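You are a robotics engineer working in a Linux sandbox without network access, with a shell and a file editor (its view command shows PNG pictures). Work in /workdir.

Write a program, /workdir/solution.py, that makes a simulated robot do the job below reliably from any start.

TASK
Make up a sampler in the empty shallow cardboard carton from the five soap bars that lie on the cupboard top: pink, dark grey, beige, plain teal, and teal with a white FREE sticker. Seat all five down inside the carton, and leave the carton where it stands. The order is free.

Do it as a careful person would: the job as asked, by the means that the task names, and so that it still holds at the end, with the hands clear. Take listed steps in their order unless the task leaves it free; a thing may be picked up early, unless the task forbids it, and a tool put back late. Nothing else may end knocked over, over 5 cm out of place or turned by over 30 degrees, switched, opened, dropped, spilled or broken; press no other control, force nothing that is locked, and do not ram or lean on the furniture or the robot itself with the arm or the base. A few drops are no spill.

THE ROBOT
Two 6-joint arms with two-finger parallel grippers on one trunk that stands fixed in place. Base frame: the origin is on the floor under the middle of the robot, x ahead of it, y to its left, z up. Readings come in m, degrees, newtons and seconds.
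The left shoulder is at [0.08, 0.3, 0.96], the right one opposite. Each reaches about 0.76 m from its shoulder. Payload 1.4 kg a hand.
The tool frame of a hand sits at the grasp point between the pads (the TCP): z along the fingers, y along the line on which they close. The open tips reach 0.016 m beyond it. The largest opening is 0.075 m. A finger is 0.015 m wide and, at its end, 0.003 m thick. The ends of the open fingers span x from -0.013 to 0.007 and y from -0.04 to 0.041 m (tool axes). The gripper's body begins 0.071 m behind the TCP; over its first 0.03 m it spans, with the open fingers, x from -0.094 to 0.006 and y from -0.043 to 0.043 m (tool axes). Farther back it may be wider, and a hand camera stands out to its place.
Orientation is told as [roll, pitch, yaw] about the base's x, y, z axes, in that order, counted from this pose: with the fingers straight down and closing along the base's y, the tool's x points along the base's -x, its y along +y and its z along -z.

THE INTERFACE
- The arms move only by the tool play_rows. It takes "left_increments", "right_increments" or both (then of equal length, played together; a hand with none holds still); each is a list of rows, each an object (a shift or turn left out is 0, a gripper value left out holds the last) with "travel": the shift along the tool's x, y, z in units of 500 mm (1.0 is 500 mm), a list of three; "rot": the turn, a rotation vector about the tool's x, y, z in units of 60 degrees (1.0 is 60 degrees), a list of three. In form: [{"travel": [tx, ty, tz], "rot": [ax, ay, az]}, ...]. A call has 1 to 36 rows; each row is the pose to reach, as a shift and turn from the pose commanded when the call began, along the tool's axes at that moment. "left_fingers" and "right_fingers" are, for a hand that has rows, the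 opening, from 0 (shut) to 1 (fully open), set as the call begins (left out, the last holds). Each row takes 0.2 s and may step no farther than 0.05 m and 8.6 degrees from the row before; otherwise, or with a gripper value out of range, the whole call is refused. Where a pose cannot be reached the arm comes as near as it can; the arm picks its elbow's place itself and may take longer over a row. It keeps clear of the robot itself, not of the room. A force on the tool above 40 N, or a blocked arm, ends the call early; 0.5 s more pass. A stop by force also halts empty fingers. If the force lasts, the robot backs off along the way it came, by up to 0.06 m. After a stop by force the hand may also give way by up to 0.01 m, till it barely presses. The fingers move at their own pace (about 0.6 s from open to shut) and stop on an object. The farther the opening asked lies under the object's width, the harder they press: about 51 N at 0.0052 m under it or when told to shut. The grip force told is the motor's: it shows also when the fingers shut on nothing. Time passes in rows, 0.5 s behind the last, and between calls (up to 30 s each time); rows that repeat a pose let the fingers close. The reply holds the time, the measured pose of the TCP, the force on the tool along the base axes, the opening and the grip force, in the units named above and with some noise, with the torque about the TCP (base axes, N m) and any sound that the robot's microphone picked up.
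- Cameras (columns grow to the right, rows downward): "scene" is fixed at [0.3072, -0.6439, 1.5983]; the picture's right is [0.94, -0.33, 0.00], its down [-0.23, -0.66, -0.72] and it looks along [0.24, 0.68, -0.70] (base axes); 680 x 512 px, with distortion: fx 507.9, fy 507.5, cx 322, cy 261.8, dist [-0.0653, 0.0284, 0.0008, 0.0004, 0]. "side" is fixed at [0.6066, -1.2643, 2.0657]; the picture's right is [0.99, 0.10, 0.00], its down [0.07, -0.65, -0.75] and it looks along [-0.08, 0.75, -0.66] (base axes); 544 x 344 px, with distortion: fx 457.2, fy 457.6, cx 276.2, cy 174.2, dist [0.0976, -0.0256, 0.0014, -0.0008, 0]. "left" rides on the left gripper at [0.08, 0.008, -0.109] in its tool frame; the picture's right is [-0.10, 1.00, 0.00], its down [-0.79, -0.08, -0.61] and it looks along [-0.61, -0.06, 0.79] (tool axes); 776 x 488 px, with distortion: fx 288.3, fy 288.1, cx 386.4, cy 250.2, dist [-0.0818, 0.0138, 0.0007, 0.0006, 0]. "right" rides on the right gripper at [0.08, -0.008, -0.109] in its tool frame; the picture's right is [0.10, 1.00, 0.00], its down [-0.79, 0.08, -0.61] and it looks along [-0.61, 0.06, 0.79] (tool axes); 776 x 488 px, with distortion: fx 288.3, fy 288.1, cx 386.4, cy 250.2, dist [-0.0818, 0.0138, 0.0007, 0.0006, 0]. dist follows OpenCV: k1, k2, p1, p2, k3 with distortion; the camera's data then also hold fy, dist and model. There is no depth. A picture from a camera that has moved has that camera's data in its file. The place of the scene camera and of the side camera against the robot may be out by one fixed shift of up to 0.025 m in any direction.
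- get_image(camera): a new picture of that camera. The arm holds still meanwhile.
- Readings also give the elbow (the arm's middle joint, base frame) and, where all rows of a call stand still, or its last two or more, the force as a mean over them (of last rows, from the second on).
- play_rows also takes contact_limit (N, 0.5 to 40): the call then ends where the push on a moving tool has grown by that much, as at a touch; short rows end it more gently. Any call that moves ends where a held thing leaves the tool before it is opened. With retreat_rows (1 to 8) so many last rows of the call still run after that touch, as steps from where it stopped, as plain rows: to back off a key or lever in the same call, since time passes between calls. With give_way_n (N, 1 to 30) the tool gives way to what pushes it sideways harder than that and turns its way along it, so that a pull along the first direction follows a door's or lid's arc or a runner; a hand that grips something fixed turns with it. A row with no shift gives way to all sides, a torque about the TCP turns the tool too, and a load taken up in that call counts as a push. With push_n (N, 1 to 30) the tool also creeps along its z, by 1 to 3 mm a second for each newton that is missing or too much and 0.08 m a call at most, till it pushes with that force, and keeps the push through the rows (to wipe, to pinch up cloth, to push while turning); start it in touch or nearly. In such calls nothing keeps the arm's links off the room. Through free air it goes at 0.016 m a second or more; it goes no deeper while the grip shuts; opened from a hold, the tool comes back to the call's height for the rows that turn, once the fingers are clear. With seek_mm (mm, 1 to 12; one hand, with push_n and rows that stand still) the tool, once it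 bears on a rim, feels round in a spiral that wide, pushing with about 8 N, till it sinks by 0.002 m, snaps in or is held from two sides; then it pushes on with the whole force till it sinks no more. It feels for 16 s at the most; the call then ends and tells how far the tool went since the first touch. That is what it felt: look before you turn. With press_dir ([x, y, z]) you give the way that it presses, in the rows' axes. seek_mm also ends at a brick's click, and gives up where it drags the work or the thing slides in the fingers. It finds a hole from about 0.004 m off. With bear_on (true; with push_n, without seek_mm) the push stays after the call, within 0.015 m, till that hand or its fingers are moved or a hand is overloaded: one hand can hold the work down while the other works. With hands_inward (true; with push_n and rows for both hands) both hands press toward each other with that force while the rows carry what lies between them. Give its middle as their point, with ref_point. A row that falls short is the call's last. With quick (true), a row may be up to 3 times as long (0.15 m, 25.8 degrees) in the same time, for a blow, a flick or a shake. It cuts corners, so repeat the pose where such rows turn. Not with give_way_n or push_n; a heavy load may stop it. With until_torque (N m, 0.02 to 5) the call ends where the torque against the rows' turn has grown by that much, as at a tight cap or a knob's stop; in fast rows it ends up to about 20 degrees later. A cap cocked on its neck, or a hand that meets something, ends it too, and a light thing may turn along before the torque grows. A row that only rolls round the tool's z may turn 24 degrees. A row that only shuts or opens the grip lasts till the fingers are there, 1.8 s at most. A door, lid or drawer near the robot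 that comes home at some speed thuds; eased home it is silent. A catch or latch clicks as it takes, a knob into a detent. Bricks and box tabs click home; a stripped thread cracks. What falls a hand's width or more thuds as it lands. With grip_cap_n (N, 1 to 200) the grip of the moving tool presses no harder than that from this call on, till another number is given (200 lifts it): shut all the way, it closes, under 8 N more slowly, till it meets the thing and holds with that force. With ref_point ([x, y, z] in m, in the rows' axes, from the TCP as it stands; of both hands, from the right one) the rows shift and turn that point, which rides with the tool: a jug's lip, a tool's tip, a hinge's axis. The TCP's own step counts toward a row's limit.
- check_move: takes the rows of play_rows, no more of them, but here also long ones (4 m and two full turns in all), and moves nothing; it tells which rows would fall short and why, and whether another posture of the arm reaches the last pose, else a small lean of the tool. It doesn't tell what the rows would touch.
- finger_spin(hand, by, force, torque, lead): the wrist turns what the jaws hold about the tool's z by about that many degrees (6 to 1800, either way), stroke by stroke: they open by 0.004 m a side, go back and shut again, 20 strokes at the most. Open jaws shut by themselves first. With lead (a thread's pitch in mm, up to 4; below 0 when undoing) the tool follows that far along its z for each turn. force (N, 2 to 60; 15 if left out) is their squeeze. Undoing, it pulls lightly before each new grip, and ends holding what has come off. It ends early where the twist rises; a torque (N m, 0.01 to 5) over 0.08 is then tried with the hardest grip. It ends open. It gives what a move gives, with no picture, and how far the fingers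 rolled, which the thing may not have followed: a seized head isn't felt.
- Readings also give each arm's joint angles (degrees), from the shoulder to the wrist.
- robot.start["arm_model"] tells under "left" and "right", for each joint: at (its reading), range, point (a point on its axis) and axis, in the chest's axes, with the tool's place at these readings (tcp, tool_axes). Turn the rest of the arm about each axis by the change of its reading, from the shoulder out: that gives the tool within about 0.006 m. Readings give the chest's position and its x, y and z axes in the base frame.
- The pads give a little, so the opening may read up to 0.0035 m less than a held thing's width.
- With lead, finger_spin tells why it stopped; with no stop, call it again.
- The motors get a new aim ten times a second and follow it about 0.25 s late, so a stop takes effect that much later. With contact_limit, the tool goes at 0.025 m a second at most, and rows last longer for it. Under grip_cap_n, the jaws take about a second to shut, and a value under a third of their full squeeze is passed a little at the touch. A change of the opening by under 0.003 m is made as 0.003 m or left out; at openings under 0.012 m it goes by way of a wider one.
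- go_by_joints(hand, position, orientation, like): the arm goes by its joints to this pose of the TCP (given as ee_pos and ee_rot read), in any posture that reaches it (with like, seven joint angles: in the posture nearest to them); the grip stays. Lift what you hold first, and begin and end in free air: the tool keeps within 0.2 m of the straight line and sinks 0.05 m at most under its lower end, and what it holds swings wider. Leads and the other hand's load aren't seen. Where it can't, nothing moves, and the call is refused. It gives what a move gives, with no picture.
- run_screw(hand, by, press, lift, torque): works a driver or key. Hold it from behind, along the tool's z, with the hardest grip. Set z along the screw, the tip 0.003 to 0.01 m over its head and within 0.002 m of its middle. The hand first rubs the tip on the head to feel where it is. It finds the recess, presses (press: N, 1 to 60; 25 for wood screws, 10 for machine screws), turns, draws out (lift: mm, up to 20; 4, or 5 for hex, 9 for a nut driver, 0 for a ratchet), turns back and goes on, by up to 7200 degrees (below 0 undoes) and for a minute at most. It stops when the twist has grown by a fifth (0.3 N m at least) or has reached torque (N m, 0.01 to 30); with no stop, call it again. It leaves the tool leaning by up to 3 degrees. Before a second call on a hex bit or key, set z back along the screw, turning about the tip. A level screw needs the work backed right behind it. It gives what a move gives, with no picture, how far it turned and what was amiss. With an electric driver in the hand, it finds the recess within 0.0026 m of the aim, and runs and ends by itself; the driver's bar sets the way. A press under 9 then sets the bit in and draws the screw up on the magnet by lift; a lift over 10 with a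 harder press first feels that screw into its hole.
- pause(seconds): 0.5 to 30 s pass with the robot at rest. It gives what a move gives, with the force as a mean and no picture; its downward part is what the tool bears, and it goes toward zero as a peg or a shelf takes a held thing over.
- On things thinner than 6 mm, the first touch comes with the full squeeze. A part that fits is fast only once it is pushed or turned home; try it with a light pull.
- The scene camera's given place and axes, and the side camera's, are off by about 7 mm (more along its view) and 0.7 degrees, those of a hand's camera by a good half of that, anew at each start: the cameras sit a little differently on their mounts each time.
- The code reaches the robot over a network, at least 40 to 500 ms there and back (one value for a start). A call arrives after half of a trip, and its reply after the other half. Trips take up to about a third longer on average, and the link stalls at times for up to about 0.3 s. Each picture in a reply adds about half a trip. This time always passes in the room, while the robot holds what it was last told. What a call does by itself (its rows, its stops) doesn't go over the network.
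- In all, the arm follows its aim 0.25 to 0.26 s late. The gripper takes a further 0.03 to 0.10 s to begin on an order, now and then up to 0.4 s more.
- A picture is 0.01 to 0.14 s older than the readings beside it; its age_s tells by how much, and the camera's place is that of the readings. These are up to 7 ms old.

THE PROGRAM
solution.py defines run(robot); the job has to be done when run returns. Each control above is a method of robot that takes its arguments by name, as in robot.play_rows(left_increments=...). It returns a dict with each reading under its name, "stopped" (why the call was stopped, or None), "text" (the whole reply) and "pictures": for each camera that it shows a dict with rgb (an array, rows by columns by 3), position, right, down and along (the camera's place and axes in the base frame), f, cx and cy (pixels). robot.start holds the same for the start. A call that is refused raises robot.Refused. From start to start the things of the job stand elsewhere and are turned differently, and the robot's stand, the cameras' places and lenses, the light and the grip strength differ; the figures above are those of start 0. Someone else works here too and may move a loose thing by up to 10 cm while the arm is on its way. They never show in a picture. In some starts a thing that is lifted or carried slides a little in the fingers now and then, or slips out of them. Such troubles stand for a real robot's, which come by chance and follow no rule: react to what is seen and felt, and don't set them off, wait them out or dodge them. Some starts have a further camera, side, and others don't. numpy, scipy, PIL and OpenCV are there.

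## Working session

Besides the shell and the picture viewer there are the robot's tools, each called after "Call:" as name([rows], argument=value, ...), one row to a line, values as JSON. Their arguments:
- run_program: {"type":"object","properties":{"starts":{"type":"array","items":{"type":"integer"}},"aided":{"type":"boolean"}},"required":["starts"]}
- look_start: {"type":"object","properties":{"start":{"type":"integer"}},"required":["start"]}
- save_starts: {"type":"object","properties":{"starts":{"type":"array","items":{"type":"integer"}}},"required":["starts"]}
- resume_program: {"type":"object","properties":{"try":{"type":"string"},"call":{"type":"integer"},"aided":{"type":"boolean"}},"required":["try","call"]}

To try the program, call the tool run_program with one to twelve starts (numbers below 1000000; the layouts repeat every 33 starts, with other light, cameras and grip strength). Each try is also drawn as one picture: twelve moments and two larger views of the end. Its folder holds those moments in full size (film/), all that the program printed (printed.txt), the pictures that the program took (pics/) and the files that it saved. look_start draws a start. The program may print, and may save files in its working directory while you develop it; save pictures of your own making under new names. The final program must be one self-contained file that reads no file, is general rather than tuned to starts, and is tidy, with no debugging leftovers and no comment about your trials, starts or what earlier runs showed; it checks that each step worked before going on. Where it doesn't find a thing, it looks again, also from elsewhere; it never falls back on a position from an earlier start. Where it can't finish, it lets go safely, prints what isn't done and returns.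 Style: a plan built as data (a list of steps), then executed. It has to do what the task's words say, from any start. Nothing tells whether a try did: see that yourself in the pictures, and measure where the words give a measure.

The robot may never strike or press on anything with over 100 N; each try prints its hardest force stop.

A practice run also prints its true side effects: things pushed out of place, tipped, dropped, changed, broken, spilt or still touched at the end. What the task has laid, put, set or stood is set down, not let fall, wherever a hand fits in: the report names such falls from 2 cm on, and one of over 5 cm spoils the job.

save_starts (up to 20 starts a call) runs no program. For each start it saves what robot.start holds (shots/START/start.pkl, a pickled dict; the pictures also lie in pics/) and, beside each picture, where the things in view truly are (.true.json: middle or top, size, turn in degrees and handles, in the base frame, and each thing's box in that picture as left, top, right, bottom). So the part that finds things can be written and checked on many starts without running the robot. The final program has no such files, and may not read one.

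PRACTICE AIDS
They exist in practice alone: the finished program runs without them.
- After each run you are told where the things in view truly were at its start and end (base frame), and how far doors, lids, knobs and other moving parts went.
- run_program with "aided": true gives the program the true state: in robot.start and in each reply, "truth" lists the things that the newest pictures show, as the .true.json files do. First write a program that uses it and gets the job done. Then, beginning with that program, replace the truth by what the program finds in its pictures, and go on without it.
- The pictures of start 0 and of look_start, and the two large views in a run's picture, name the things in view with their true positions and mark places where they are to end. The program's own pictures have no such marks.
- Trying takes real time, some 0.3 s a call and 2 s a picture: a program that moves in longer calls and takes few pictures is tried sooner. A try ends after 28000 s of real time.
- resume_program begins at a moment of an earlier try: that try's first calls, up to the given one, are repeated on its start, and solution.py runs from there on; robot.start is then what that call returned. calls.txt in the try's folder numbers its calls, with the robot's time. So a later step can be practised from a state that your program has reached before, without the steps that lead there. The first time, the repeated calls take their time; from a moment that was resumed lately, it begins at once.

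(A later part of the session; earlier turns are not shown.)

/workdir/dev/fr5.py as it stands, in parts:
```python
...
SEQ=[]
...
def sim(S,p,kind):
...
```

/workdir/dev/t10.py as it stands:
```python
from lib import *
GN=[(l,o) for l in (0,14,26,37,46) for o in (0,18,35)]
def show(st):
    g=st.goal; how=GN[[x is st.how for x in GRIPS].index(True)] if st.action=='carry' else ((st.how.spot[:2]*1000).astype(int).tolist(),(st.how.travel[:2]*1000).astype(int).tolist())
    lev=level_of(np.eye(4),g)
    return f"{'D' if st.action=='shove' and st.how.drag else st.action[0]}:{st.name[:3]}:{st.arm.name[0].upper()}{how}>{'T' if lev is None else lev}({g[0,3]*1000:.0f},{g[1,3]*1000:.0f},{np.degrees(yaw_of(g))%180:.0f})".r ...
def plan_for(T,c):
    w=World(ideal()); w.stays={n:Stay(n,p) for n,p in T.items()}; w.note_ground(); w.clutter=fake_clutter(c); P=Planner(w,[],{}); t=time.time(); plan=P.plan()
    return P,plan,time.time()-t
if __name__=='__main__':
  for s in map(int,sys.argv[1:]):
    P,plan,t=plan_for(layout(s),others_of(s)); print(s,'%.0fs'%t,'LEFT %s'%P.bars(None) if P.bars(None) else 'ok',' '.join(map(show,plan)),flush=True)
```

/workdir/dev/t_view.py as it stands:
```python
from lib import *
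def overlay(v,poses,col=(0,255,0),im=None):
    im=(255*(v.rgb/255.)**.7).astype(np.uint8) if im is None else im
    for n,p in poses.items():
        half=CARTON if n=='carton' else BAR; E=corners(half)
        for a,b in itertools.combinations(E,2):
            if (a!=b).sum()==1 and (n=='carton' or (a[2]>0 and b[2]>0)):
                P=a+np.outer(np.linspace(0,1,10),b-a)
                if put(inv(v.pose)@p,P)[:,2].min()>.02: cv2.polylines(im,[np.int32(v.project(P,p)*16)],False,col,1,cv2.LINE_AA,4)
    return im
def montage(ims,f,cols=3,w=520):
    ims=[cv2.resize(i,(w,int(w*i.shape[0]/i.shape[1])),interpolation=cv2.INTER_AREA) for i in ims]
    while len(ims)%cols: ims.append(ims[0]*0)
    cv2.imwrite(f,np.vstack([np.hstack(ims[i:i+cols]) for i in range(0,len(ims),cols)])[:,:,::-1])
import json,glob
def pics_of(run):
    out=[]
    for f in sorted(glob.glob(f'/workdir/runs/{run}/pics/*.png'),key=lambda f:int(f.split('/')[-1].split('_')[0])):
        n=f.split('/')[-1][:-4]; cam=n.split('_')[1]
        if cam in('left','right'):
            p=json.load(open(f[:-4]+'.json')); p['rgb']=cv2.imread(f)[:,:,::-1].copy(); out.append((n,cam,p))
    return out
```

Call:
run_program(starts=[66,69,70,82,83,84,81,77,90,68,71,85], aided=true)

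```text
start 66: the program ran to its end; ended at 1048 s after 551 calls; force stops 0; side effects: none; picture: runs/031_start66/film.png
truly, at the start (base frame, m): soap bar middle [0.476, 0.223, 0.87], turned 94.0 degrees; soap carton middle [0.67, 0.019, 0.891], turned 8.0 degrees; soap bar middle [0.494, -0.327, 0.87], turned -94.0 degrees; soap bar middle [0.586, 0.347, 0.87], turned 12.0 degrees; soap bar middle [0.726, 0.278, 0.87], turned -88.0 degrees; stickered soap bar middle [0.606, -0.298, 0.87], turned 69.0 degrees; right cupboard door middle [0.431, -0.424, 0.67], turned to 0.0 degrees (shut 0.0, open 108.0); left cupboard door middle [0.431, 0.124, 0.67], turned to 0.0 degrees (shut 0.0, open 108.0); kitchen scale tare button middle [0.514, -0.565, 0.879], slid to -0.0 (shut 0.0, open 0.002); kitchen scale middle [0.6, -0.51, 0.869], turned -90.0 degrees; rubber stamp middle [0.802, -0.35, 0.899], turned -90.0 degrees
truly, at the end (base frame, m): soap bar middle [0.756, 0.028, 0.874], turned 100.0 degrees; soap carton middle [0.67, 0.019, 0.891], turned 8.0 degrees; soap bar middle [0.631, 0.008, 0.874], turned 99.0 degrees; soap bar middle [0.696, 0.02, 0.874], turned -80.0 degrees; soap bar middle [0.618, 0.014, 0.895], turned -66.0 degrees; stickered soap bar middle [0.706, 0.021, 0.895], turned -82.0 degrees; kitchen scale tare button middle [0.514, -0.565, 0.879], slid to -0.0 (shut 0.0, open 0.002); kitchen scale middle [0.6, -0.51, 0.869], turned -90.0 degrees; right cupboard door middle [0.431, -0.424, 0.67], turned to 0.0 degrees (shut 0.0, open 108.0)
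truly, parts that move: right cupboard door turns from 0 (shut) to 108 (open) degrees: 0 at the start, 0 to 0 on the way, 0 at the end; left cupboard door turns from 0 (shut) to 108 (open) degrees: 0 at the start, 0 to 0 on the way, 0 at the end; kitchen scale tare button slides from 0 (shut) to 2 (open) mm: -0 at the start, -0 to -0 on the way, -0 at the end
Planning anew: the right hand did not get down to its place.
Planning anew: the right hand did not get down to its place.
All five bars are seated in the carton.

start 69: the program ran to its end; ended at 544 s after 338 calls; force stops 0; side effects: none; picture: runs/031_start69/film.png
truly, at the start (base frame, m): soap bar middle [0.529, 0.178, 0.87], turned -31.0 degrees; soap carton middle [0.623, -0.024, 0.891], turned 10.0 degrees; soap bar middle [0.447, -0.351, 0.87], turned -107.0 degrees; soap bar middle [0.545, 0.29, 0.87], turned 5.0 degrees; soap bar middle [0.66, 0.196, 0.87], turned -78.0 degrees; stickered soap bar middle [0.439, -0.224, 0.87], turned -173.0 degrees; right cupboard door middle [0.381, -0.474, 0.67], turned to 0.0 degrees (shut 0.0, open 108.0); left cupboard door middle [0.381, 0.074, 0.67], turned to 0.0 degrees (shut 0.0, open 108.0); kitchen scale tare button middle [0.464, -0.615, 0.879], slid to -0.0 (shut 0.0, open 0.002); kitchen scale middle [0.55, -0.56, 0.869], turned -90.0 degrees
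truly, at the end (base frame, m): soap bar middle [0.705, -0.007, 0.874], turned -82.0 degrees; soap carton middle [0.624, -0.024, 0.891], turned 10.0 degrees; soap bar middle [0.554, -0.039, 0.874], turned 100.0 degrees; soap bar middle [0.632, -0.023, 0.874], turned -79.0 degrees; soap bar middle [0.555, -0.033, 0.895], turned -79.0 degrees; stickered soap bar middle [0.667, -0.032, 0.895], turned -170.0 degrees; kitchen scale tare button middle [0.464, -0.615, 0.879], slid to -0.0 (shut 0.0, open 0.002); kitchen scale middle [0.55, -0.56, 0.869], turned -90.0 degrees; right cupboard door middle [0.381, -0.474, 0.67], turned to 0.0 degrees (shut 0.0, open 108.0)
truly, parts that move: right cupboard door turns from 0 (shut) to 108 (open) degrees: 0 at the start, 0 to 0 on the way, 0 at the end; left cupboard door turns from 0 (shut) to 108 (open) degrees: 0 at the start, 0 to 0 on the way, 0 at the end; kitchen scale tare button slides from 0 (shut) to 2 (open) mm: -0 at the start, -0 to -0 on the way, -0 at the end
All five bars are seated in the carton.

start 70: the program ran to its end; ended at 685 s after 383 calls; force stops 0; side effects: none; picture: runs/031_start70/film.png
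truly, at the start (base frame, m): soap bar middle [0.482, 0.171, 0.87], turned 71.0 degrees; soap carton middle [0.624, -0.063, 0.891], turned 165.0 degrees; soap bar middle [0.653, -0.36, 0.87], turned 3.0 degrees; soap bar middle [0.608, 0.279, 0.87], turned 90.0 degrees; soap bar middle [0.71, 0.127, 0.87], turned -86.0 degrees; stickered soap bar middle [0.49, -0.322, 0.87], turned 82.0 degrees; right cupboard door middle [0.431, -0.474, 0.67], turned to 0.0 degrees (shut 0.0, open 108.0); left cupboard door middle [0.431, 0.074, 0.67], turned to 0.0 degrees (shut 0.0, open 108.0); kitchen scale middle [0.6, -0.56, 0.869], turned -90.0 degrees; kitchen scale tare button middle [0.514, -0.615, 0.879], slid to -0.0 (shut 0.0, open 0.002); rubber stamp middle [0.802, -0.4, 0.899], turned -90.0 degrees
truly, at the end (base frame, m): soap bar middle [0.556, -0.037, 0.874], turned 75.0 degrees; soap carton middle [0.623, -0.063, 0.891], turned 165.0 degrees; soap bar middle [0.64, -0.058, 0.874], turned 75.0 degrees; soap bar middle [0.686, -0.08, 0.895], turned -120.0 degrees; soap bar middle [0.58, -0.031, 0.895], turned -15.0 degrees; stickered soap bar middle [0.708, -0.09, 0.874], turned 74.0 degrees; kitchen scale tare button middle [0.514, -0.615, 0.879], slid to -0.0 (shut 0.0, open 0.002); kitchen scale middle [0.6, -0.56, 0.869], turned -90.0 degrees
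truly, parts that move: right cupboard door turns from 0 (shut) to 108 (open) degrees: 0 at the start, 0 to 0 on the way, 0 at the end; left cupboard door turns from 0 (shut) to 108 (open) degrees: 0 at the start, 0 to 0 on the way, 0 at the end; kitchen scale tare button slides from 0 (shut) to 2 (open) mm: -0 at the start, -0 to -0 on the way, -0 at the end
Planning anew: there is no way to take the pink bar.
All five bars are seated in the carton.

start 82: the program ran to its end; ended at 606 s after 357 calls; force stops 0; side effects: none; picture: runs/031_start82/film.png
truly, at the start (base frame, m): soap bar middle [0.535, 0.272, 0.87], turned -156.0 degrees; soap carton middle [0.629, 0.046, 0.891], turned -47.0 degrees; soap bar middle [0.654, -0.289, 0.87], turned 32.0 degrees; soap bar middle [0.523, 0.391, 0.87], turned 5.0 degrees; soap bar middle [0.685, 0.27, 0.87], turned 137.0 degrees; stickered soap bar middle [0.505, -0.267, 0.87], turned -105.0 degrees; right cupboard door middle [0.431, -0.374, 0.67], turned to 0.0 degrees (shut 0.0, open 108.0); kitchen scale tare button middle [0.514, -0.515, 0.879], slid to -0.0 (shut 0.0, open 0.002); kitchen scale middle [0.6, -0.46, 0.869], turned -90.0 degrees; rubber stamp middle [0.802, -0.3, 0.899], turned -90.0 degrees
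truly, at the end (base frame, m): soap bar middle [0.683, -0.02, 0.874], turned -140.0 degrees; soap carton middle [0.629, 0.046, 0.891], turned -47.0 degrees; soap bar middle [0.605, 0.096, 0.895], turned -47.0 degrees; soap bar middle [0.642, 0.04, 0.874], turned 42.0 degrees; soap bar middle [0.667, 0.006, 0.895], turned -165.0 degrees; stickered soap bar middle [0.582, 0.098, 0.874], turned -137.0 degrees; kitchen scale tare button middle [0.514, -0.515, 0.879], slid to -0.0 (shut 0.0, open 0.002); kitchen scale middle [0.6, -0.46, 0.869], turned -90.0 degrees
truly, parts that move: right cupboard door turns from 0 (shut) to 108 (open) degrees: 0 at the start, 0 to 0 on the way, 0 at the end; kitchen scale tare button slides from 0 (shut) to 2 (open) mm: -0 at the start, -0 to -0 on the way, -0 at the end; left cupboard door turns from 0 (shut) to 108 (open) degrees: 0 at the start, 0 to 0 on the way, 0 at the end
All five bars are seated in the carton.

start 83: the program ran to its end; ended at 811 s after 452 calls; force stops 0; side effects: none; picture: runs/031_start83/film.png
truly, at the start (base frame, m): soap bar middle [0.529, 0.18, 0.87], turned 4.0 degrees; soap carton middle [0.69, -0.073, 0.891], turned -20.0 degrees; soap bar middle [0.534, -0.373, 0.87], turned -133.0 degrees; soap bar middle [0.491, 0.311, 0.87], turned 29.0 degrees; soap bar middle [0.698, 0.254, 0.87], turned 136.0 degrees; stickered soap bar middle [0.534, -0.261, 0.87], turned -2.0 degrees; right cupboard door middle [0.431, -0.474, 0.67], turned to 0.0 degrees (shut 0.0, open 108.0); left cupboard door middle [0.431, 0.074, 0.67], turned to 0.0 degrees (shut 0.0, open 108.0); kitchen scale middle [0.6, -0.56, 0.869], turned -90.0 degrees; kitchen scale tare button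 middle [0.514, -0.615, 0.879], slid to -0.0 (shut 0.0, open 0.002); rubber stamp middle [0.802, -0.4, 0.899], turned -90.0 degrees
truly, at the end (base frame, m): soap bar middle [0.636, -0.046, 0.874], turned 70.0 degrees; soap carton middle [0.691, -0.073, 0.891], turned -20.0 degrees; soap bar middle [0.71, -0.081, 0.874], turned -114.0 degrees; soap bar middle [0.719, -0.08, 0.895], turned 55.0 degrees; soap bar middle [0.632, -0.051, 0.895], turned -125.0 degrees; stickered soap bar middle [0.765, -0.111, 0.874], turned 67.0 degrees; kitchen scale tare button middle [0.514, -0.615, 0.879], slid to -0.0 (shut 0.0, open 0.002); kitchen scale middle [0.6, -0.56, 0.869], turned -90.0 degrees
truly, parts that move: right cupboard door turns from 0 (shut) to 108 (open) degrees: 0 at the start, 0 to 0 on the way, 0 at the end; left cupboard door turns from 0 (shut) to 108 (open) degrees: 0 at the start, 0 to 0 on the way, 0 at the end; kitchen scale tare button slides from 0 (shut) to 2 (open) mm: -0 at the start, -0 to -0 on the way, -0 at the end
Planning anew: the right arm was stopped: stopped in row 3 (right hand): the held thing left the tool; the commanded pose is now the measured one.
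All five bars are seated in the carton.

start 84: the program ran to its end; ended at 330 s after 179 calls; force stops 0; side effects: none; picture: runs/031_start84/film.png
truly, at the start (base frame, m): soap bar middle [0.47, 0.17, 0.87], turned 0.0 degrees; soap carton middle [0.514, -0.018, 0.891], turned -93.0 degrees; soap bar middle [0.516, -0.392, 0.87], turned 140.0 degrees; soap bar middle [0.447, 0.263, 0.87], turned 171.0 degrees; soap bar middle [0.673, 0.111, 0.87], turned -48.0 degrees; stickered soap bar middle [0.463, -0.242, 0.87], turned -115.0 degrees; right cupboard door middle [0.381, -0.474, 0.67], turned to 0.0 degrees (shut 0.0, open 108.0); kitchen scale middle [0.55, -0.56, 0.869], turned -90.0 degrees; left cupboard door middle [0.381, 0.074, 0.67], turned to 0.0 degrees (shut 0.0, open 108.0); rubber stamp middle [0.752, -0.4, 0.899], turned -90.0 degrees
truly, at the end (base frame, m): soap bar middle [0.509, 0.031, 0.895], turned -93.0 degrees; soap carton middle [0.514, -0.018, 0.891], turned -93.0 degrees; soap bar middle [0.519, -0.101, 0.874], turned 177.0 degrees; soap bar middle [0.522, -0.02, 0.874], turned 177.0 degrees; soap bar middle [0.518, -0.076, 0.895], turned -3.0 degrees; stickered soap bar middle [0.515, 0.069, 0.874], turned 178.0 degrees; kitchen scale tare button middle [0.464, -0.615, 0.879], slid to -0.0 (shut 0.0, open 0.002); kitchen scale middle [0.55, -0.56, 0.869], turned -90.0 degrees; right cupboard door middle [0.381, -0.474, 0.67], turned to 0.0 degrees (shut 0.0, open 108.0)
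truly, parts that move: right cupboard door turns from 0 (shut) to 108 (open) degrees: 0 at the start, 0 to 0 on the way, 0 at the end; left cupboard door turns from 0 (shut) to 108 (open) degrees: 0 at the start, 0 to 0 on the way, 0 at the end; kitchen scale tare button slides from 0 (shut) to 2 (open) mm: -0 at the start, -0 to -0 on the way, -0 at the end
All five bars are seated in the carton.

start 81: the program ran to its end; ended at 542 s after 288 calls; force stops 0; side effects: none; picture: runs/031_start81/film.png
truly, at the start (base frame, m): soap bar middle [0.527, 0.211, 0.87], turned -170.0 degrees; soap carton middle [0.563, 0.051, 0.891], turned -3.0 degrees; soap bar middle [0.464, -0.358, 0.87], turned -19.0 degrees; soap bar middle [0.49, 0.311, 0.87], turned 173.0 degrees; soap bar middle [0.671, 0.22, 0.87], turned -139.0 degrees; stickered soap bar middle [0.455, -0.181, 0.87], turned -171.0 degrees; right cupboard door middle [0.381, -0.424, 0.67], turned to 0.0 degrees (shut 0.0, open 108.0); left cupboard door middle [0.381, 0.124, 0.67], turned to 0.0 degrees (shut 0.0, open 108.0); kitchen scale tare button middle [0.464, -0.565, 0.879], slid to -0.0 (shut 0.0, open 0.002); kitchen scale middle [0.55, -0.51, 0.869], turned -90.0 degrees; rubber stamp middle [0.752, -0.35, 0.899], turned -90.0 degrees
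truly, at the end (base frame, m): soap bar middle [0.653, 0.05, 0.874], turned 88.0 degrees; soap carton middle [0.563, 0.051, 0.891], turned -3.0 degrees; soap bar middle [0.585, 0.058, 0.874], turned 86.0 degrees; soap bar middle [0.507, 0.059, 0.874], turned 86.0 degrees; soap bar middle [0.508, 0.07, 0.895], turned 177.0 degrees; stickered soap bar middle [0.612, 0.051, 0.895], turned -109.0 degrees; kitchen scale tare button middle [0.464, -0.565, 0.879], slid to -0.0 (shut 0.0, open 0.002); kitchen scale middle [0.55, -0.51, 0.869], turned -90.0 degrees; right cupboard door middle [0.381, -0.424, 0.67], turned to 0.0 degrees (shut 0.0, open 108.0)
truly, parts that move: right cupboard door turns from 0 (shut) to 108 (open) degrees: 0 at the start, 0 to 0 on the way, 0 at the end; left cupboard door turns from 0 (shut) to 108 (open) degrees: 0 at the start, 0 to 0 on the way, 0 at the end; kitchen scale tare button slides from 0 (shut) to 2 (open) mm: -0 at the start, -0 to -0 on the way, -0 at the end
All five bars are seated in the carton.

start 77: the program ran to its end; ended at 468 s after 247 calls; force stops 0; side effects: none; picture: runs/031_start77/film.png
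truly, at the start (base frame, m): soap bar middle [0.457, 0.222, 0.87], turned -37.0 degrees; soap carton middle [0.536, 0.031, 0.891], turned 179.0 degrees; soap bar middle [0.53, -0.332, 0.87], turned 130.0 degrees; soap bar middle [0.454, 0.37, 0.87], turned -177.0 degrees; soap bar middle [0.74, 0.231, 0.87], turned 25.0 degrees; stickered soap bar middle [0.441, -0.192, 0.87], turned -144.0 degrees; right cupboard door middle [0.381, -0.424, 0.67], turned to 0.0 degrees (shut 0.0, open 108.0); kitchen scale middle [0.55, -0.51, 0.869], turned -90.0 degrees; kitchen scale tare button middle [0.464, -0.565, 0.879], slid to -0.0 (shut 0.0, open 0.002); left cupboard door middle [0.381, 0.124, 0.67], turned to 0.0 degrees (shut 0.0, open 108.0); rubber stamp middle [0.752, -0.35, 0.899], turned -90.0 degrees
truly, at the end (base frame, m): soap bar middle [0.465, 0.033, 0.874], turned -91.0 degrees; soap carton middle [0.536, 0.031, 0.891], turned 179.0 degrees; soap bar middle [0.582, 0.032, 0.895], turned -166.0 degrees; soap bar middle [0.623, 0.03, 0.874], turned 90.0 degrees; soap bar middle [0.47, 0.026, 0.895], turned -90.0 degrees; stickered soap bar middle [0.544, 0.034, 0.874], turned -91.0 degrees; kitchen scale tare button middle [0.464, -0.565, 0.879], slid to -0.0 (shut 0.0, open 0.002); kitchen scale middle [0.55, -0.51, 0.869], turned -90.0 degrees; right cupboard door middle [0.381, -0.424, 0.67], turned to 0.0 degrees (shut 0.0, open 108.0)
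truly, parts that move: right cupboard door turns from 0 (shut) to 108 (open) degrees: 0 at the start, 0 to 0 on the way, 0 at the end; kitchen scale tare button slides from 0 (shut) to 2 (open) mm: -0 at the start, -0 to -0 on the way, -0 at the end; left cupboard door turns from 0 (shut) to 108 (open) degrees: 0 at the start, 0 to 0 on the way, 0 at the end
Planning anew: the right arm was stopped: stopped in row 3 (right hand): the held thing left the tool; the commanded pose is now the measured one.
All five bars are seated in the carton.

start 90: the program ran to its end; ended at 424 s after 243 calls; force stops 0; side effects: none; picture: runs/031_start90/film.png
truly, at the start (base frame, m): soap bar middle [0.483, 0.167, 0.87], turned -96.0 degrees; soap carton middle [0.55, -0.04, 0.891], turned -90.0 degrees; soap bar middle [0.605, -0.419, 0.87], turned 175.0 degrees; soap bar middle [0.617, 0.286, 0.87], turned -142.0 degrees; soap bar middle [0.731, 0.118, 0.87], turned 47.0 degrees; stickered soap bar middle [0.538, -0.238, 0.87], turned 23.0 degrees; right cupboard door middle [0.431, -0.474, 0.67], turned to 0.0 degrees (shut 0.0, open 108.0); left cupboard door middle [0.431, 0.074, 0.67], turned to 0.0 degrees (shut 0.0, open 108.0); kitchen scale middle [0.6, -0.56, 0.869], turned -90.0 degrees; kitchen scale tare button middle [0.514, -0.615, 0.879], slid to -0.0 (shut 0.0, open 0.002); rubber stamp middle [0.802, -0.4, 0.899], turned -90.0 degrees
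truly, at the end (base frame, m): soap bar middle [0.561, -0.041, 0.874], turned 0.0 degrees; soap carton middle [0.55, -0.04, 0.891], turned -90.0 degrees; soap bar middle [0.549, -0.1, 0.895], turned -165.0 degrees; soap bar middle [0.544, 0.043, 0.874], turned 180.0 degrees; soap bar middle [0.543, 0.01, 0.895], turned -89.0 degrees; stickered soap bar middle [0.546, -0.123, 0.874], turned 0.0 degrees; kitchen scale tare button middle [0.514, -0.615, 0.879], slid to -0.0 (shut 0.0, open 0.002); kitchen scale middle [0.6, -0.56, 0.869], turned -90.0 degrees
truly, parts that move: right cupboard door turns from 0 (shut) to 108 (open) degrees: 0 at the start, 0 to 0 on the way, 0 at the end; left cupboard door turns from 0 (shut) to 108 (open) degrees: 0 at the start, 0 to 0 on the way, 0 at the end; kitchen scale tare button slides from 0 (shut) to 2 (open) mm: -0 at the start, -0 to -0 on the way, -0 at the end
All five bars are seated in the carton.

start 68: the program ran to its end; ended at 368 s after 220 calls; force stops 0; side effects: none; picture: runs/031_start68/film.png
truly, at the start (base frame, m): soap bar middle [0.443, 0.165, 0.87], turned 160.0 degrees; soap carton middle [0.45, -0.04, 0.891], turned -90.0 degrees; soap bar middle [0.485, -0.386, 0.87], turned -95.0 degrees; soap bar middle [0.438, 0.267, 0.87], turned 3.0 degrees; soap bar middle [0.672, 0.14, 0.87], turned 59.0 degrees; stickered soap bar middle [0.389, -0.237, 0.87], turned 166.0 degrees; right cupboard door middle [0.331, -0.474, 0.67], turned to 0.0 degrees (shut 0.0, open 108.0); left cupboard door middle [0.331, 0.074, 0.67], turned to 0.0 degrees (shut 0.0, open 108.0); kitchen scale middle [0.5, -0.56, 0.869], turned -90.0 degrees; kitchen scale tare button middle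 [0.414, -0.615, 0.879], slid to -0.0 (shut 0.0, open 0.002); rubber stamp middle [0.702, -0.4, 0.899], turned -90.0 degrees
truly, at the end (base frame, m): soap bar middle [0.46, -0.041, 0.874], turned 180.0 degrees; soap carton middle [0.45, -0.04, 0.891], turned -90.0 degrees; soap bar middle [0.458, -0.121, 0.874], turned 0.0 degrees; soap bar middle [0.456, 0.042, 0.874], turned 0.0 degrees; soap bar middle [0.449, 0.022, 0.895], turned 16.0 degrees; stickered soap bar middle [0.449, -0.092, 0.895], turned 104.0 degrees; kitchen scale tare button middle [0.414, -0.615, 0.879], slid to -0.0 (shut 0.0, open 0.002); kitchen scale middle [0.5, -0.56, 0.869], turned -90.0 degrees; right cupboard door middle [0.331, -0.474, 0.67], turned to 0.0 degrees (shut 0.0, open 108.0)
truly, parts that move: right cupboard door turns from 0 (shut) to 108 (open) degrees: 0 at the start, 0 to 0 on the way, 0 at the end; left cupboard door turns from 0 (shut) to 108 (open) degrees: 0 at the start, 0 to 0 on the way, 0 at the end; kitchen scale tare button slides from 0 (shut) to 2 (open) mm: -0 at the start, -0 to -0 on the way, -0 at the end
All five bars are seated in the carton.

start 71: the program ran to its end; ended at 606 s after 311 calls; force stops 0; side effects: none; picture: runs/031_start71/film.png
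truly, at the start (base frame, m): soap bar middle [0.522, 0.295, 0.87], turned -82.0 degrees; soap carton middle [0.615, 0.079, 0.891], turned -93.0 degrees; soap bar middle [0.518, -0.272, 0.87], turned -63.0 degrees; soap bar middle [0.515, 0.411, 0.87], turned -14.0 degrees; soap bar middle [0.688, 0.297, 0.87], turned 87.0 degrees; stickered soap bar middle [0.53, -0.15, 0.87], turned 0.0 degrees; right cupboard door middle [0.431, -0.374, 0.67], turned to 0.0 degrees (shut 0.0, open 108.0); kitchen scale tare button middle [0.514, -0.515, 0.879], slid to -0.0 (shut 0.0, open 0.002); kitchen scale middle [0.6, -0.46, 0.869], turned -90.0 degrees; rubber stamp middle [0.802, -0.3, 0.899], turned -90.0 degrees
truly, at the end (base frame, m): soap bar middle [0.619, 0.13, 0.895], turned 162.0 degrees; soap carton middle [0.615, 0.079, 0.891], turned -93.0 degrees; soap bar middle [0.622, -0.01, 0.874], turned -3.0 degrees; soap bar middle [0.628, 0.16, 0.874], turned -3.0 degrees; soap bar middle [0.613, 0.018, 0.895], turned 147.0 degrees; stickered soap bar middle [0.623, 0.083, 0.874], turned -4.0 degrees; kitchen scale tare button middle [0.514, -0.515, 0.879], slid to -0.0 (shut 0.0, open 0.002); kitchen scale middle [0.6, -0.46, 0.869], turned -90.0 degrees
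truly, parts that move: right cupboard door turns from 0 (shut) to 108 (open) degrees: 0 at the start, 0 to 0 on the way, 0 at the end; kitchen scale tare button slides from 0 (shut) to 2 (open) mm: -0 at the start, -0 to -0 on the way, -0 at the end; left cupboard door turns from 0 (shut) to 108 (open) degrees: 0 at the start, 0 to 0 on the way, 0 at the end
Planning anew: there is no way to take the pink bar.
Planning anew: the left arm was stopped: stopped in row 3 (left hand): the held thing left the tool; the commanded pose is now the measured one.
All five bars are seated in the carton.

start 85: the program ran to its end; ended at 446 s after 246 calls; force stops 0; side effects: none; picture: runs/031_start85/film.png
truly, at the start (base frame, m): soap bar middle [0.535, 0.181, 0.87], turned -174.0 degrees; soap carton middle [0.418, -0.098, 0.891], turned -91.0 degrees; soap bar middle [0.562, -0.381, 0.87], turned -100.0 degrees; soap bar middle [0.404, 0.203, 0.87], turned 104.0 degrees; soap bar middle [0.683, 0.185, 0.87], turned -129.0 degrees; stickered soap bar middle [0.399, -0.286, 0.87], turned -4.0 degrees; right cupboard door middle [0.331, -0.474, 0.67], turned to 0.0 degrees (shut 0.0, open 108.0); left cupboard door middle [0.331, 0.074, 0.67], turned to 0.0 degrees (shut 0.0, open 108.0); kitchen scale middle [0.5, -0.56, 0.869], turned -90.0 degrees; kitchen scale tare button middle [0.414, -0.615, 0.879], slid to -0.0 (shut 0.0, open 0.002); rubber stamp middle [0.702, -0.4, 0.899], turned -90.0 degrees
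truly, at the end (base frame, m): soap bar middle [0.425, -0.101, 0.874], turned 179.0 degrees; soap carton middle [0.418, -0.098, 0.891], turned -91.0 degrees; soap bar middle [0.43, -0.182, 0.874], turned 178.0 degrees; soap bar middle [0.419, -0.014, 0.874], turned 179.0 degrees; soap bar middle [0.417, -0.036, 0.895], turned 165.0 degrees; stickered soap bar middle [0.433, -0.157, 0.895], turned 90.0 degrees; kitchen scale tare button middle [0.414, -0.615, 0.879], slid to -0.0 (shut 0.0, open 0.002); kitchen scale middle [0.5, -0.56, 0.869], turned -90.0 degrees; right cupboard door middle [0.331, -0.474, 0.67], turned to 0.0 degrees (shut 0.0, open 108.0)
truly, parts that move: right cupboard door turns from 0 (shut) to 108 (open) degrees: 0 at the start, 0 to 0 on the way, 0 at the end; left cupboard door turns from 0 (shut) to 108 (open) degrees: 0 at the start, 0 to 0 on the way, 0 at the end; kitchen scale tare button slides from 0 (shut) to 2 (open) mm: -0 at the start, -0 to -0 on the way, -0 at the end
All five bars are seated in the carton.
```

```bash
cd /workdir; grep -E 'STEP|DROP|HUNT|SURVEY|TROUBLE|END|Error' runs/031_start66/log.txt | cut -c1-220; grep -B8 'TROUBLE' runs/031_start66/log.txt | cut -c1-220
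```

```text
SURVEY #28 127s ctspb cpb ctpb ctb ctpb ctd ctsd cd csd cts csd cspb c(668,15,890|7) t(727,274,870|-89) s(599,-301,870|68) d(487,-328,871|-95) p(477,222,871|94) b(588,344,871|11)
STEP #28 t=200 c:pin:L(46,0)>0(-41,-0,90)
STEP #59 t=258 s:pin:L([-30,-3],[19,2])>0(-21,-0,90)
STEP #78 t=289 s:pin:R([-30,-3],[39,4])>0(24,-0,90)
STEP #98 t=324 s:pin:R([-30,-4],[39,1])>0(58,-2,93)
STEP #118 t=354 s:pin:R([-30,-4],[19,2])>0(78,-5,91)
STEP #137 t=387 s:pin:R([-30,2],[11,-1])>0(90,-5,90)
  TROUBLE #149 Trouble the right hand did not get down to its place w 0.0000
SURVEY #178 54s cptsb cpb cptb cptb cptb cptdb cptsdb cpd cpsd cpts cptsd cpsb c(669,16,890|7) p(746,22,874|95) t(728,274,870|-89) s(600,-301,871|68) d(488,-328,871|-95) b(589,344,871|11)
STEP #178 t=511 s:pin:L([-30,-5],[11,1])>0(89,-2,90)
STEP #199 t=566 c:bei:L(46,0)>0(-41,0,90)
STEP #233 t=623 s:bei:R([-30,-4],[39,5])>0(3,-2,91)
STEP #252 t=651 s:bei:R([-29,-10],[18,7])>0(22,1,89)
  TROUBLE #263 Trouble the right hand did not get down to its place w 0.0000
SURVEY #291 27s cptsb cpb cptb cptb cptb cptbd cptsbd cpbd csbd cptsb cptsbd cpsb c(669,15,890|7) p(755,23,874|100) t(728,273,870|-89) s(600,-301,871|68) b(675,15,874|-82) d(488,-328,871|-95)
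STEP #291 t=723 s:bei:L([-30,-1],[11,1])>0(17,-1,89)
STEP #309 t=760 s:bei:L([-31,5],[11,-1])>0(26,-4,90)
STEP #329 t=789 c:dar:R(0,0)>T(-209,-152,113)
STEP #361 t=843 c:dar:L(46,0)>0(-47,-7,90)
STEP #393 t=895 c:sti:R(26,18)>T(-184,-195,133)
STEP #425 t=948 c:sti:L(46,35)>1(-47,-7,90)
STEP #453 t=991 s:pla:L([29,40],[-89,-1])>T(27,245,120)
STEP #477 t=1026 s:sti:R([-29,-12],[37,14])>1(-6,1,91)
STEP #501 t=1065 s:sti:R([-29,-5],[39,7])>1(37,-1,94)
STEP #520 t=1094 c:pla:L(46,18)>1(-53,0,105)
END #551 t=1142
  up w 0.0000 1,0,-4 1,1,6 0,-1,-1 | stroke 0,1,2 0,0,-1
  look #137 c1.1 t1.2 b1.2 p+ wob 2.2
  done True (78,-2,-16|89) carton (669,16,890|7)
PLAN #137 3s s:pin:R([-30,2],[11,-1])>0(90,-5,90)
STEP #137 t=387 s:pin:R([-30,2],[11,-1])>0(90,-5,90)
  look #139 c1.1 t1.3 b1.0 p1.2 wob 2.1
  look #143 c1.2 p1.1 wob 1.7
  down #149 cost 2.1 lean 53 slack 0.24 -2,-1,-6 -1,1,4 0,0,1 -1,-1,-5 3,2,10 -1,1,-8 F [-3.7 -2.7  2. ]
  TROUBLE #149 Trouble the right hand did not get down to its place w 0.0000
--
  up w 0.0000 -1,-1,-5 0,0,2 | stroke -1,0,2 -2,0,1 3,1,1 1,1,0
  look #252 c6.1 b+ p6.3 wob 4.3
  done False (3,-3,-14|-89) carton (668,16,884|7)
PLAN #252 1s s:bei:R([-29,-10],[18,7])>0(22,1,89)
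STEP #252 t=651 s:bei:R([-29,-10],[18,7])>0(22,1,89)
  look #254 c4.4 b4.4 wob 3.6
  look #257 c2.6 t1.0 b2.9 wob 2.2
  down #263 cost 1.1 lean 44 slack 0.18 0,-1,-4 0,0,2 -1,0,3 0,1,1 2,1,-1 -2,-1,-9 F [-1.5 -1.7 -1.2]
  TROUBLE #263 Trouble the right hand did not get down to its place w 0.0000
```

```bash
cd /workdir/dev; ls -la fr*.py; cat fr6.py | head -60; cat rp.py | head -40
```

```text
-rw-r--r-- 1 agent agent 2070 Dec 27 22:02 fr.py
-rw-r--r-- 1 agent agent 2116 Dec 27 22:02 fr2.py
-rw-r--r-- 1 agent agent  482 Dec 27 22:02 fr3.py
-rw-r--r-- 1 agent agent  531 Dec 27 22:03 fr4.py
-rw-r--r-- 1 agent agent 1963 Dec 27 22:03 fr5.py
-rw-r--r-- 1 agent agent 1118 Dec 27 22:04 fr6.py
from fr5 import *
def pred(S,p,mode):
    b,w=p[:6],abs(p[6:12]); c,k,leak,g=p[12:16]
    s=np.zeros(6); out=[]; bias=S['off'][0]*1
    for i,dqs in enumerate(S['dq']):
        s=s*np.exp(-abs(leak)*(40/S['elbow'][i])**4)
        for dq in dqs: s=np.clip(s-dq/w,-1,1)
        J=S['J'][i]; load=np.array([0,0,-c*S['held'][i],0,0,0])
        r=S['off'][i]-bias-J@(b*s)-load; out.append(r)
        if mode=='z': s[1]=np.clip(s[1]+k*r[2]/(J[2,1]*b[1]),-1,1)
        if mode=='q': s=np.clip(s+k*np.linalg.solve(J,r)/b,-1,1)
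        r=S['off'][i]-bias-J@(b*s)-load
        bias=bias+(g if S['small'][i] else 1)*r
    return np.array(out)[1:]
p0=np.r_[[.2,.7,.32,.27,.3,.24],[.65,.9,.84,1,.47,.44],5,.5,.1,1]
for mode in('n','z','q'):
  for free in ([12,13],[12,13,14],[12,13,14,15]):
    idx=list(range(12))+free; base=p0.copy(); base[14]=0.1*(14 in free)
    def full(x): p=base.copy(); p[idx]=x; return p
    f=lambda x:np.vstack([pred(S,full(x),mode) for S in SEQ])
    r=least_squares(lambda x:f(x)[small].ravel(),base[idx],loss='soft_l1',f_scale=2,diff_step=1e-3,max_nfev=20); print(mode,full(r.x)); rep('    ',f(r.x))
from snaps import *
from t10 import show
def world_at(run,call):
    S=snaps(run); s=[x for x in S if x['kind']=='plan' and x['call']==call][0]; sv=[x for x in S if x['kind']=='survey' and x['call']<=call][-1]
    w=World([arm_of(a) for a in s['arms']]); w.stays={n:Stay(n,p,True) for n,p in s['things'].items()}; w.ground=s['ground']
    for d in sv['clutter']:
        k=Clutter.__new__(Clutter); k.distances=np.float32(d); w.clutter={k:rigid(shift=(TOP+CARTON[2])*UP)}
    return w
if __name__=='__main__':
    for call in sys.argv[2:]:
        P=Planner(world_at(sys.argv[1],int(call)),[],{}); t=time.time(); p=P.plan(); print(call,'%.0fs'%(time.time()-t),' '.join(map(show,p)),'LEFT'*bool(P.bars(None)),flush=True)
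```

```bash
cd /workdir/dev; cat fr5.py; cat fr.py; cat snaps.py | head -30
```

```text
from fr import *
from scipy.optimize import least_squares
SEQ=[]
for run in sys.argv[1:] or ('018_start16','018_start8','018_start9'):
  for name in('left','right'):
    T=track(run,name); arm=Arm(name,ST0)
    Js=[];
    for t in T:
        F=arm.frames(t['qm']); Js.append(np.array([np.r_[np.cross(F[j][:3,:3]@Arm.AXES[j],F[6][:3,3]-F[j][:3,3]),.15*F[j][:3,:3]@Arm.AXES[j]] for j in range(6)]).T*1000*np.pi/180)
    off=np.array([np.r_[(t['m']-t['cmd'])[:3,3],.15*unscrew(t['m']@inv(t['cmd']))[:3]]*1000 for t in T])
    held=np.array([abs(t['w']-.0605)<.002 for t in T]); held=held&np.roll(held,1)
    size=np.array([gap(a['cmd'],b['cmd']) for a,b in zip(T[:1]+T,T)])
    SEQ.append(dict(dq=[np.degrees(np.diff(t['path'],axis=0)) for t in T],J=np.array(Js),off=off,held=held,small=size<.06,elbow=np.degrees([t['qm'][2] for t in T]),shut=np.array([t['w']<.01 for t in T])))
def sim(S,p,kind):
    b,w,c,leak=p[:6],abs(p[6:12]),p[12:15],p[15]
    s=np.zeros(6); out=[]
    for k,dqs in enumerate(S['dq']):
        s=s*np.exp(-abs(leak)*(40/S['elbow'][k])**4)
        for dq in dqs:
            if kind=='play': s=np.clip(s-dq/w,-1,1)
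            else: inf=-np.sign(dq); s=inf+(s-inf)*np.exp(-abs(dq)/w)
        J=S['J'][k]; e=b*s; e[1:4]+=c*S['held'][k]*-J[2,1:4]/10
        out.append(J@e)
    return np.array(out)
def res(p,kind): return np.vstack([np.diff(S['off']-sim(S,p,kind),axis=0) for S in SEQ])
cat=lambda k:np.concatenate([S[k][1:] for S in SEQ]); small=cat('small'); el=cat('elbow'); shut=cat('shut')
def rep(n,r): print(n,'all',r[small].std(0),'far',r[small&(el<55)].std(0),'near',r[small&(el>=55)].std(0),'shut z',r[small&shut,2].std())
if __name__=='__main__':
  rep('none',res(np.r_[np.zeros(6),np.ones(6),0,0,0,0],'play'))
  for kind in('play','dahl'):
    r=least_squares(lambda p:res(p,kind)[small].ravel(),np.r_[[.25,.7,.5,.4,.4,.4]*2,.3,.3,1,.1],loss='soft_l1',f_scale=2,diff_step=1e-3,max_nfev=25); print(kind,r.x); rep(kind,res(r.x,kind))
import sys,pickle,numpy as np
from lib import *
def load(run):
    out=[];f=open(f'/workdir/runs/{run}/snaps.pkl','rb')
    while True:
        try: out.append(pickle.load(f))
        except EOFError: break
    return out
def track(run,name):
    arm=Arm(name,ST0); cmd=arm.reading(ST0); out=[]
    for s in load(run):
        if s['kind']!='rows' or name+'_increments' not in s['args']: continue
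        rows=s['args'][name+'_increments']
        P=[cmd@rigid(np.radians(np.array(r['rot'])*60),np.array(r['travel'])*.5) for r in rows]
        path=arm.invert(np.array([cmd]+P)); cmd=P[-1]; m=arm.reading(s['reply'])
        out.append(dict(call=s['call'],path=path,qc=path[-1],qm=arm.invert(m),w=s['reply'][name+'_width'],stop=s['reply']['stopped'],ja=np.array(s['reply'][name+'_joint angles']),cmd=cmd,m=m,F=s['reply'][name+'_force']))
    return out
def plot(x,y,c,W,H,line=False):
    im=np.full((H,W,3),255,np.uint8); lo,hi=np.percentile(y,[0.5,99.5]); lo-=.1*(hi-lo); hi+=.1*(hi-lo)
    X=(40+(x-x.min())/(np.ptp(x)+1e-9)*(W-50)).astype(int); Y=(H-(y-lo)/(hi-lo)*H).astype(int)
    st=min([s for s in (.1,.2,.5,1,2,5,10,20,50) if (hi-lo)/s<7]+[100])
    for g in np.arange(np.ceil(lo/st)*st,hi,st):
        yy=int(H-(g-lo)/(hi-lo)*H); cv2.line(im,(30,yy),(W,yy),(220,220,220)); cv2.putText(im,'%.1f'%g,(0,yy+4),0,.35,(0,0,0))
    if line: cv2.polylines(im,[np.c_[X,Y].astype(np.int32)],False,(150,150,150))
    for a,b,k in zip(X,Y,c): cv2.circle(im,(int(a),int(b)),2,(int(128-127*k),int(150*(1-abs(k))),int(128+127*k)),-1)
    cv2.line(im,(0,H-1),(W,H-1),(0,0,0)); return im
if __name__=='__main__':
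    run,name=sys.argv[1:3]
    T=track(run,name)
    qc=np.degrees([t['qc'] for t in T]); qm=np.degrees([t['qm'] for t in T])
    d=np.diff(qc,axis=0,prepend=qc[:1])
    rows=[]
    for j in range(6):
        rows.append(np.hstack([plot(np.arange(len(T)),(qm-qc)[:,j],np.clip(d[:,j]/2,-1,1),1000,170,True),plot(np.clip(d[:,j],-6,6),(qm-qc)[:,j],np.array([abs(t['w']-.0605)<.002 for t in T])*2.-1,400,170)]))
    cv2.imwrite('/workdir/view/a.png',np.vstack(rows))
from t_view import *
def snaps(run):
    out=[]
    with open(f'/workdir/runs/{run}/snaps.pkl','rb') as f:
        while True:
            try: out.append(pickle.load(f))
            except EOFError: return out
def tr(S,name='soap carton'):
    last=None
    for s in S:
        if s['kind']=='truth' and s['truth']:
            for t in s['truth']:
                if t['name']==name:
                    cur=(*t['centre'],t['yaw'])
                    if cur!=last: print('#%d'%s['call'],cur,end='; ')
                    last=cur
    print()
def pic(run,k):
    fs=[f for f in sorted(glob.glob(f'/workdir/runs/{run}/pics/*.png'),key=lambda f:int(f.split('/')[-1].split('_')[0])) if not f.split('/')[-1].startswith('000')]
    f=fs[k-1]; p=json.load(open(f[:-4]+'.json')); p['rgb']=cv2.imread(f)[:,:,::-1].copy(); return p
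def arm_of(d):
    a=Arm.__new__(Arm); a.__dict__.update(d); return a
def look_view(run,s):
    v=View(arm_of(s['arm']),pic(run,s['pic']),s['width']); return v
def show_looks(run,calls,cols=3,w=520,key='after'):
    S=snaps(run); ims=[]
    for c in calls:
        s=[x for x in S if x['kind']=='look' and x['call']==c][0]; v=look_view(run,s); v.pose=s['pose']
        im=overlay(v,s['after']) if key else overlay(v,{}); cv2.putText(im,str(c),(5,30),0,1,(255,255,0),2); ims.append(im)
    montage(ims,'/workdir/view/a.png',min(cols,len(ims)),w)
```

```bash
cd /workdir/dev; export OMP_NUM_THREADS=1 OPENBLAS_NUM_THREADS=1; cat > fr7.py <<'E'
import sys,glob,os
runs=[os.path.basename(p) for a in sys.argv[1:] for p in sorted(glob.glob('/workdir/runs/'+a+'*'))]
sys.argv[1:]=runs
from fr5 import *
import fr5
np.set_printoptions(precision=2,suppress=True,linewidth=200)
p0=np.r_[[.2,.7,.32,.27,.3,.24],[.65,.9,.84,1,.47,.44],.3,.3,1,.1]
for k,S in enumerate(SEQ):
    sm=S['small'][1:]
    def f(x):
        p=p0.copy(); p[:6]=x[:6]; p[7]=x[6]; p[12:15]=x[7:10]
        return np.diff(S['off']-sim(S,p,'play'),axis=0)[sm]
    r=least_squares(lambda x:f(x).ravel(),np.r_[p0[:6],p0[7],p0[12:15]],loss='soft_l1',f_scale=2,diff_step=1e-3,max_nfev=12)
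    print(runs[k//2],'LR'[k%2],r.x[:7],'res z %.1f'%f(r.x)[:,2].std(),'n',sm.sum(),flush=True)
E
timeout 550 python3 fr7.py 031_ 030_
```

```text
031_start66 L [0.28 0.85 0.24 0.19 0.25 0.23 1.11] res z 3.6 n 187
031_start66 R [0.23 0.85 0.06 0.09 0.27 0.21 1.07] res z 4.1 n 160
031_start68 L [0.34 0.51 0.37 0.09 0.24 0.24 0.52] res z 6.1 n 96
031_start68 R [ 0.34  0.55  0.38 -0.08  0.36  0.26  0.74] res z 3.9 n 45
031_start69 L [0.32 0.86 0.2  0.29 0.32 0.25 1.01] res z 3.2 n 134
031_start69 R [0.31 0.84 1.14 0.54 0.21 0.21 0.73] res z 6.6 n 100
031_start70 L [0.26 0.84 0.44 0.19 0.28 0.29 0.9 ] res z 3.4 n 93
031_start70 R [0.25 0.84 0.29 0.31 0.3  0.32 1.13] res z 3.1 n 163
031_start71 L [0.2  0.72 0.74 0.17 0.2  0.21 0.48] res z 5.6 n 151
031_start71 R [0.2  0.7  0.3  0.21 0.28 0.23 0.82] res z 3.5 n 41
031_start77 L [0.3  0.67 0.7  0.44 0.24 0.23 0.55] res z 5.2 n 81
031_start77 R [0.28 0.92 0.34 0.48 0.23 0.27 1.03] res z 2.9 n 61
031_start81 L [0.3  0.8  0.4  0.27 0.21 0.25 0.98] res z 2.6 n 147
031_start81 R [0.3  0.63 0.64 0.66 0.19 0.18 0.44] res z 3.5 n 50
031_start82 L [0.22 0.69 0.35 0.18 0.21 0.27 0.61] res z 4.2 n 184
031_start82 R [0.28 0.79 0.31 0.27 0.29 0.37 0.9 ] res z 2.9 n 63
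031_start83 L [0.25 0.73 0.45 0.55 0.27 0.23 0.69] res z 2.1 n 71
031_start83 R [0.3  0.86 0.26 0.15 0.29 0.2  0.97] res z 4.3 n 235
031_start84 L [0.35 0.7  0.61 0.28 0.32 0.29 0.66] res z 4.9 n 66
031_start84 R [0.26 0.87 0.07 0.38 0.29 0.17 0.92] res z 2.4 n 46
031_start85 L [0.35 0.57 0.32 0.16 0.28 0.26 0.26] res z 5.2 n 82
031_start85 R [0.27 0.61 0.49 0.14 0.3  0.25 0.61] res z 2.7 n 78
031_start90 L [0.26 1.03 0.45 0.33 0.22 0.29 1.09] res z 4.5 n 110
031_start90 R [0.19 1.05 0.28 0.33 0.21 0.24 1.39] res z 2.8 n 48
030_start21 L [0.28 0.86 0.22 0.3  0.21 0.3  1.18] res z 3.9 n 144
030_start21 R [0.27 0.85 0.35 0.39 0.29 0.34 1.17] res z 4.3 n 67
030_start22 L [0.3  0.9  0.38 0.35 0.25 0.25 0.99] res z 3.9 n 142
030_start22 R [0.25 0.94 0.21 0.37 0.2  0.22 1.15] res z 3.4 n 70
030_start55 L [0.29 0.85 0.31 0.16 0.21 0.24 1.05] res z 4.6 n 117
030_start55 R [0.27 0.83 0.41 0.5  0.21 0.29 0.92] res z 3.0 n 47
```

```bash
cd /workdir/dev; cat > t27.py <<'E'
import re,glob,sys,numpy as np
rows=[]
for a in sys.argv[1:]:
  for f in glob.glob('/workdir/runs/'+a+'*/log.txt'):
    for l in open(f):
        m=re.match(r'  down #\d+ cost \S+ lean (\d+) slack (\S+) (.*) F',l)
        if m: rows.append((int(m[1]),float(m[2]),np.array([[float(x) for x in e.split(',')] for e in m[3].split()]),f.split('/')[-2],l))
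fin=np.array([r[2][-1] for r in rows]); n=np.linalg.norm(fin,axis=1)
print(len(rows),'final norm pct',np.percentile(n,[50,75,90,95,99]).round(1),'z',np.percentile(fin[:,2],[1,5,25,50,75,95,99]))
for r in rows:
    if np.linalg.norm(r[2][-1])>4.4: print(r[3],r[4].strip()[:130])
E
python3 t27.py 031_ 030_ 028_
```

```text
316 final norm pct [1.4 2.  3.  4.1 6.5] z [-5.85 -3.   -1.    0.    0.    2.    4.85]
031_start85 down #98 cost 0.9 lean 15 slack 0.23 0,0,3 1,0,4 -1,-1,0 1,0,7 2,-1,-4 -2,1,-6 F [ 5.7 -1.  -0.1]
031_start83 down #225 cost 2.8 lean 44 slack 0.10 2,2,10 -2,0,-4 2,0,0 -1,0,3 0,-1,-2 -1,-1,-6 F [ 8.2  2.2 -0.3]
031_start83 down #295 cost 0.2 lean 46 slack 0.29 0,0,-4 0,0,-3 0,0,5 -1,0,-2 2,3,5 F [6.2 5.9 1.6]
031_start66 down #149 cost 2.1 lean 53 slack 0.24 -2,-1,-6 -1,1,4 0,0,1 -1,-1,-5 3,2,10 -1,1,-8 F [-3.7 -2.7  2. ]
031_start66 down #263 cost 1.1 lean 44 slack 0.18 0,-1,-4 0,0,2 -1,0,3 0,1,1 2,1,-1 -2,-1,-9 F [-1.5 -1.7 -1.2]
031_start66 down #321 cost 1.8 lean 44 slack 0.15 -2,0,2 0,0,-4 -1,0,-4 1,0,2 1,-1,2 -1,1,-5 F [-12.4   5.5  -0.6]
031_start71 down #196 cost 0.9 lean 48 slack 0.35 0,-1,6 0,0,-9 0,0,-1 2,-1,6 3,-2,6 3,-3,5 F [-5.5  3.   2. ]
030_start21 down #300 cost 0.0 lean 46 slack 0.46 0,-1,-2 0,0,3 0,1,2 2,1,6 2,1,6 2,1,5 F [-3.3 -1.7  1.6]
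030_start55 down #231 cost 1.4 lean 59 slack 0.10 -1,1,3 -1,-1,-3 1,1,0 3,0,9 -1,2,-4 -1,-2,-4 F [0.6 0.3 1.1]
030_start22 down #129 cost 0.5 lean 46 slack 0.17 -1,0,-1 3,1,-1 -1,-2,-3 -2,-1,-2 3,0,6 F [1.6 2.  1. ]
030_start22 down #186 cost 1.3 lean 59 slack 0.15 -1,0,-1 -1,0,2 -1,0,-6 2,0,7 0,0,-5 -1,-1,-5 F [ 0.7  1.  -1.3]
028_start24 down #165 cost 1.3 lean 59 slack 0.22 1,0,-1 0,-1,-2 0,0,1 1,0,4 1,1,0 -1,-1,-5 F [ 8.7 -0.1 -1.2]
```

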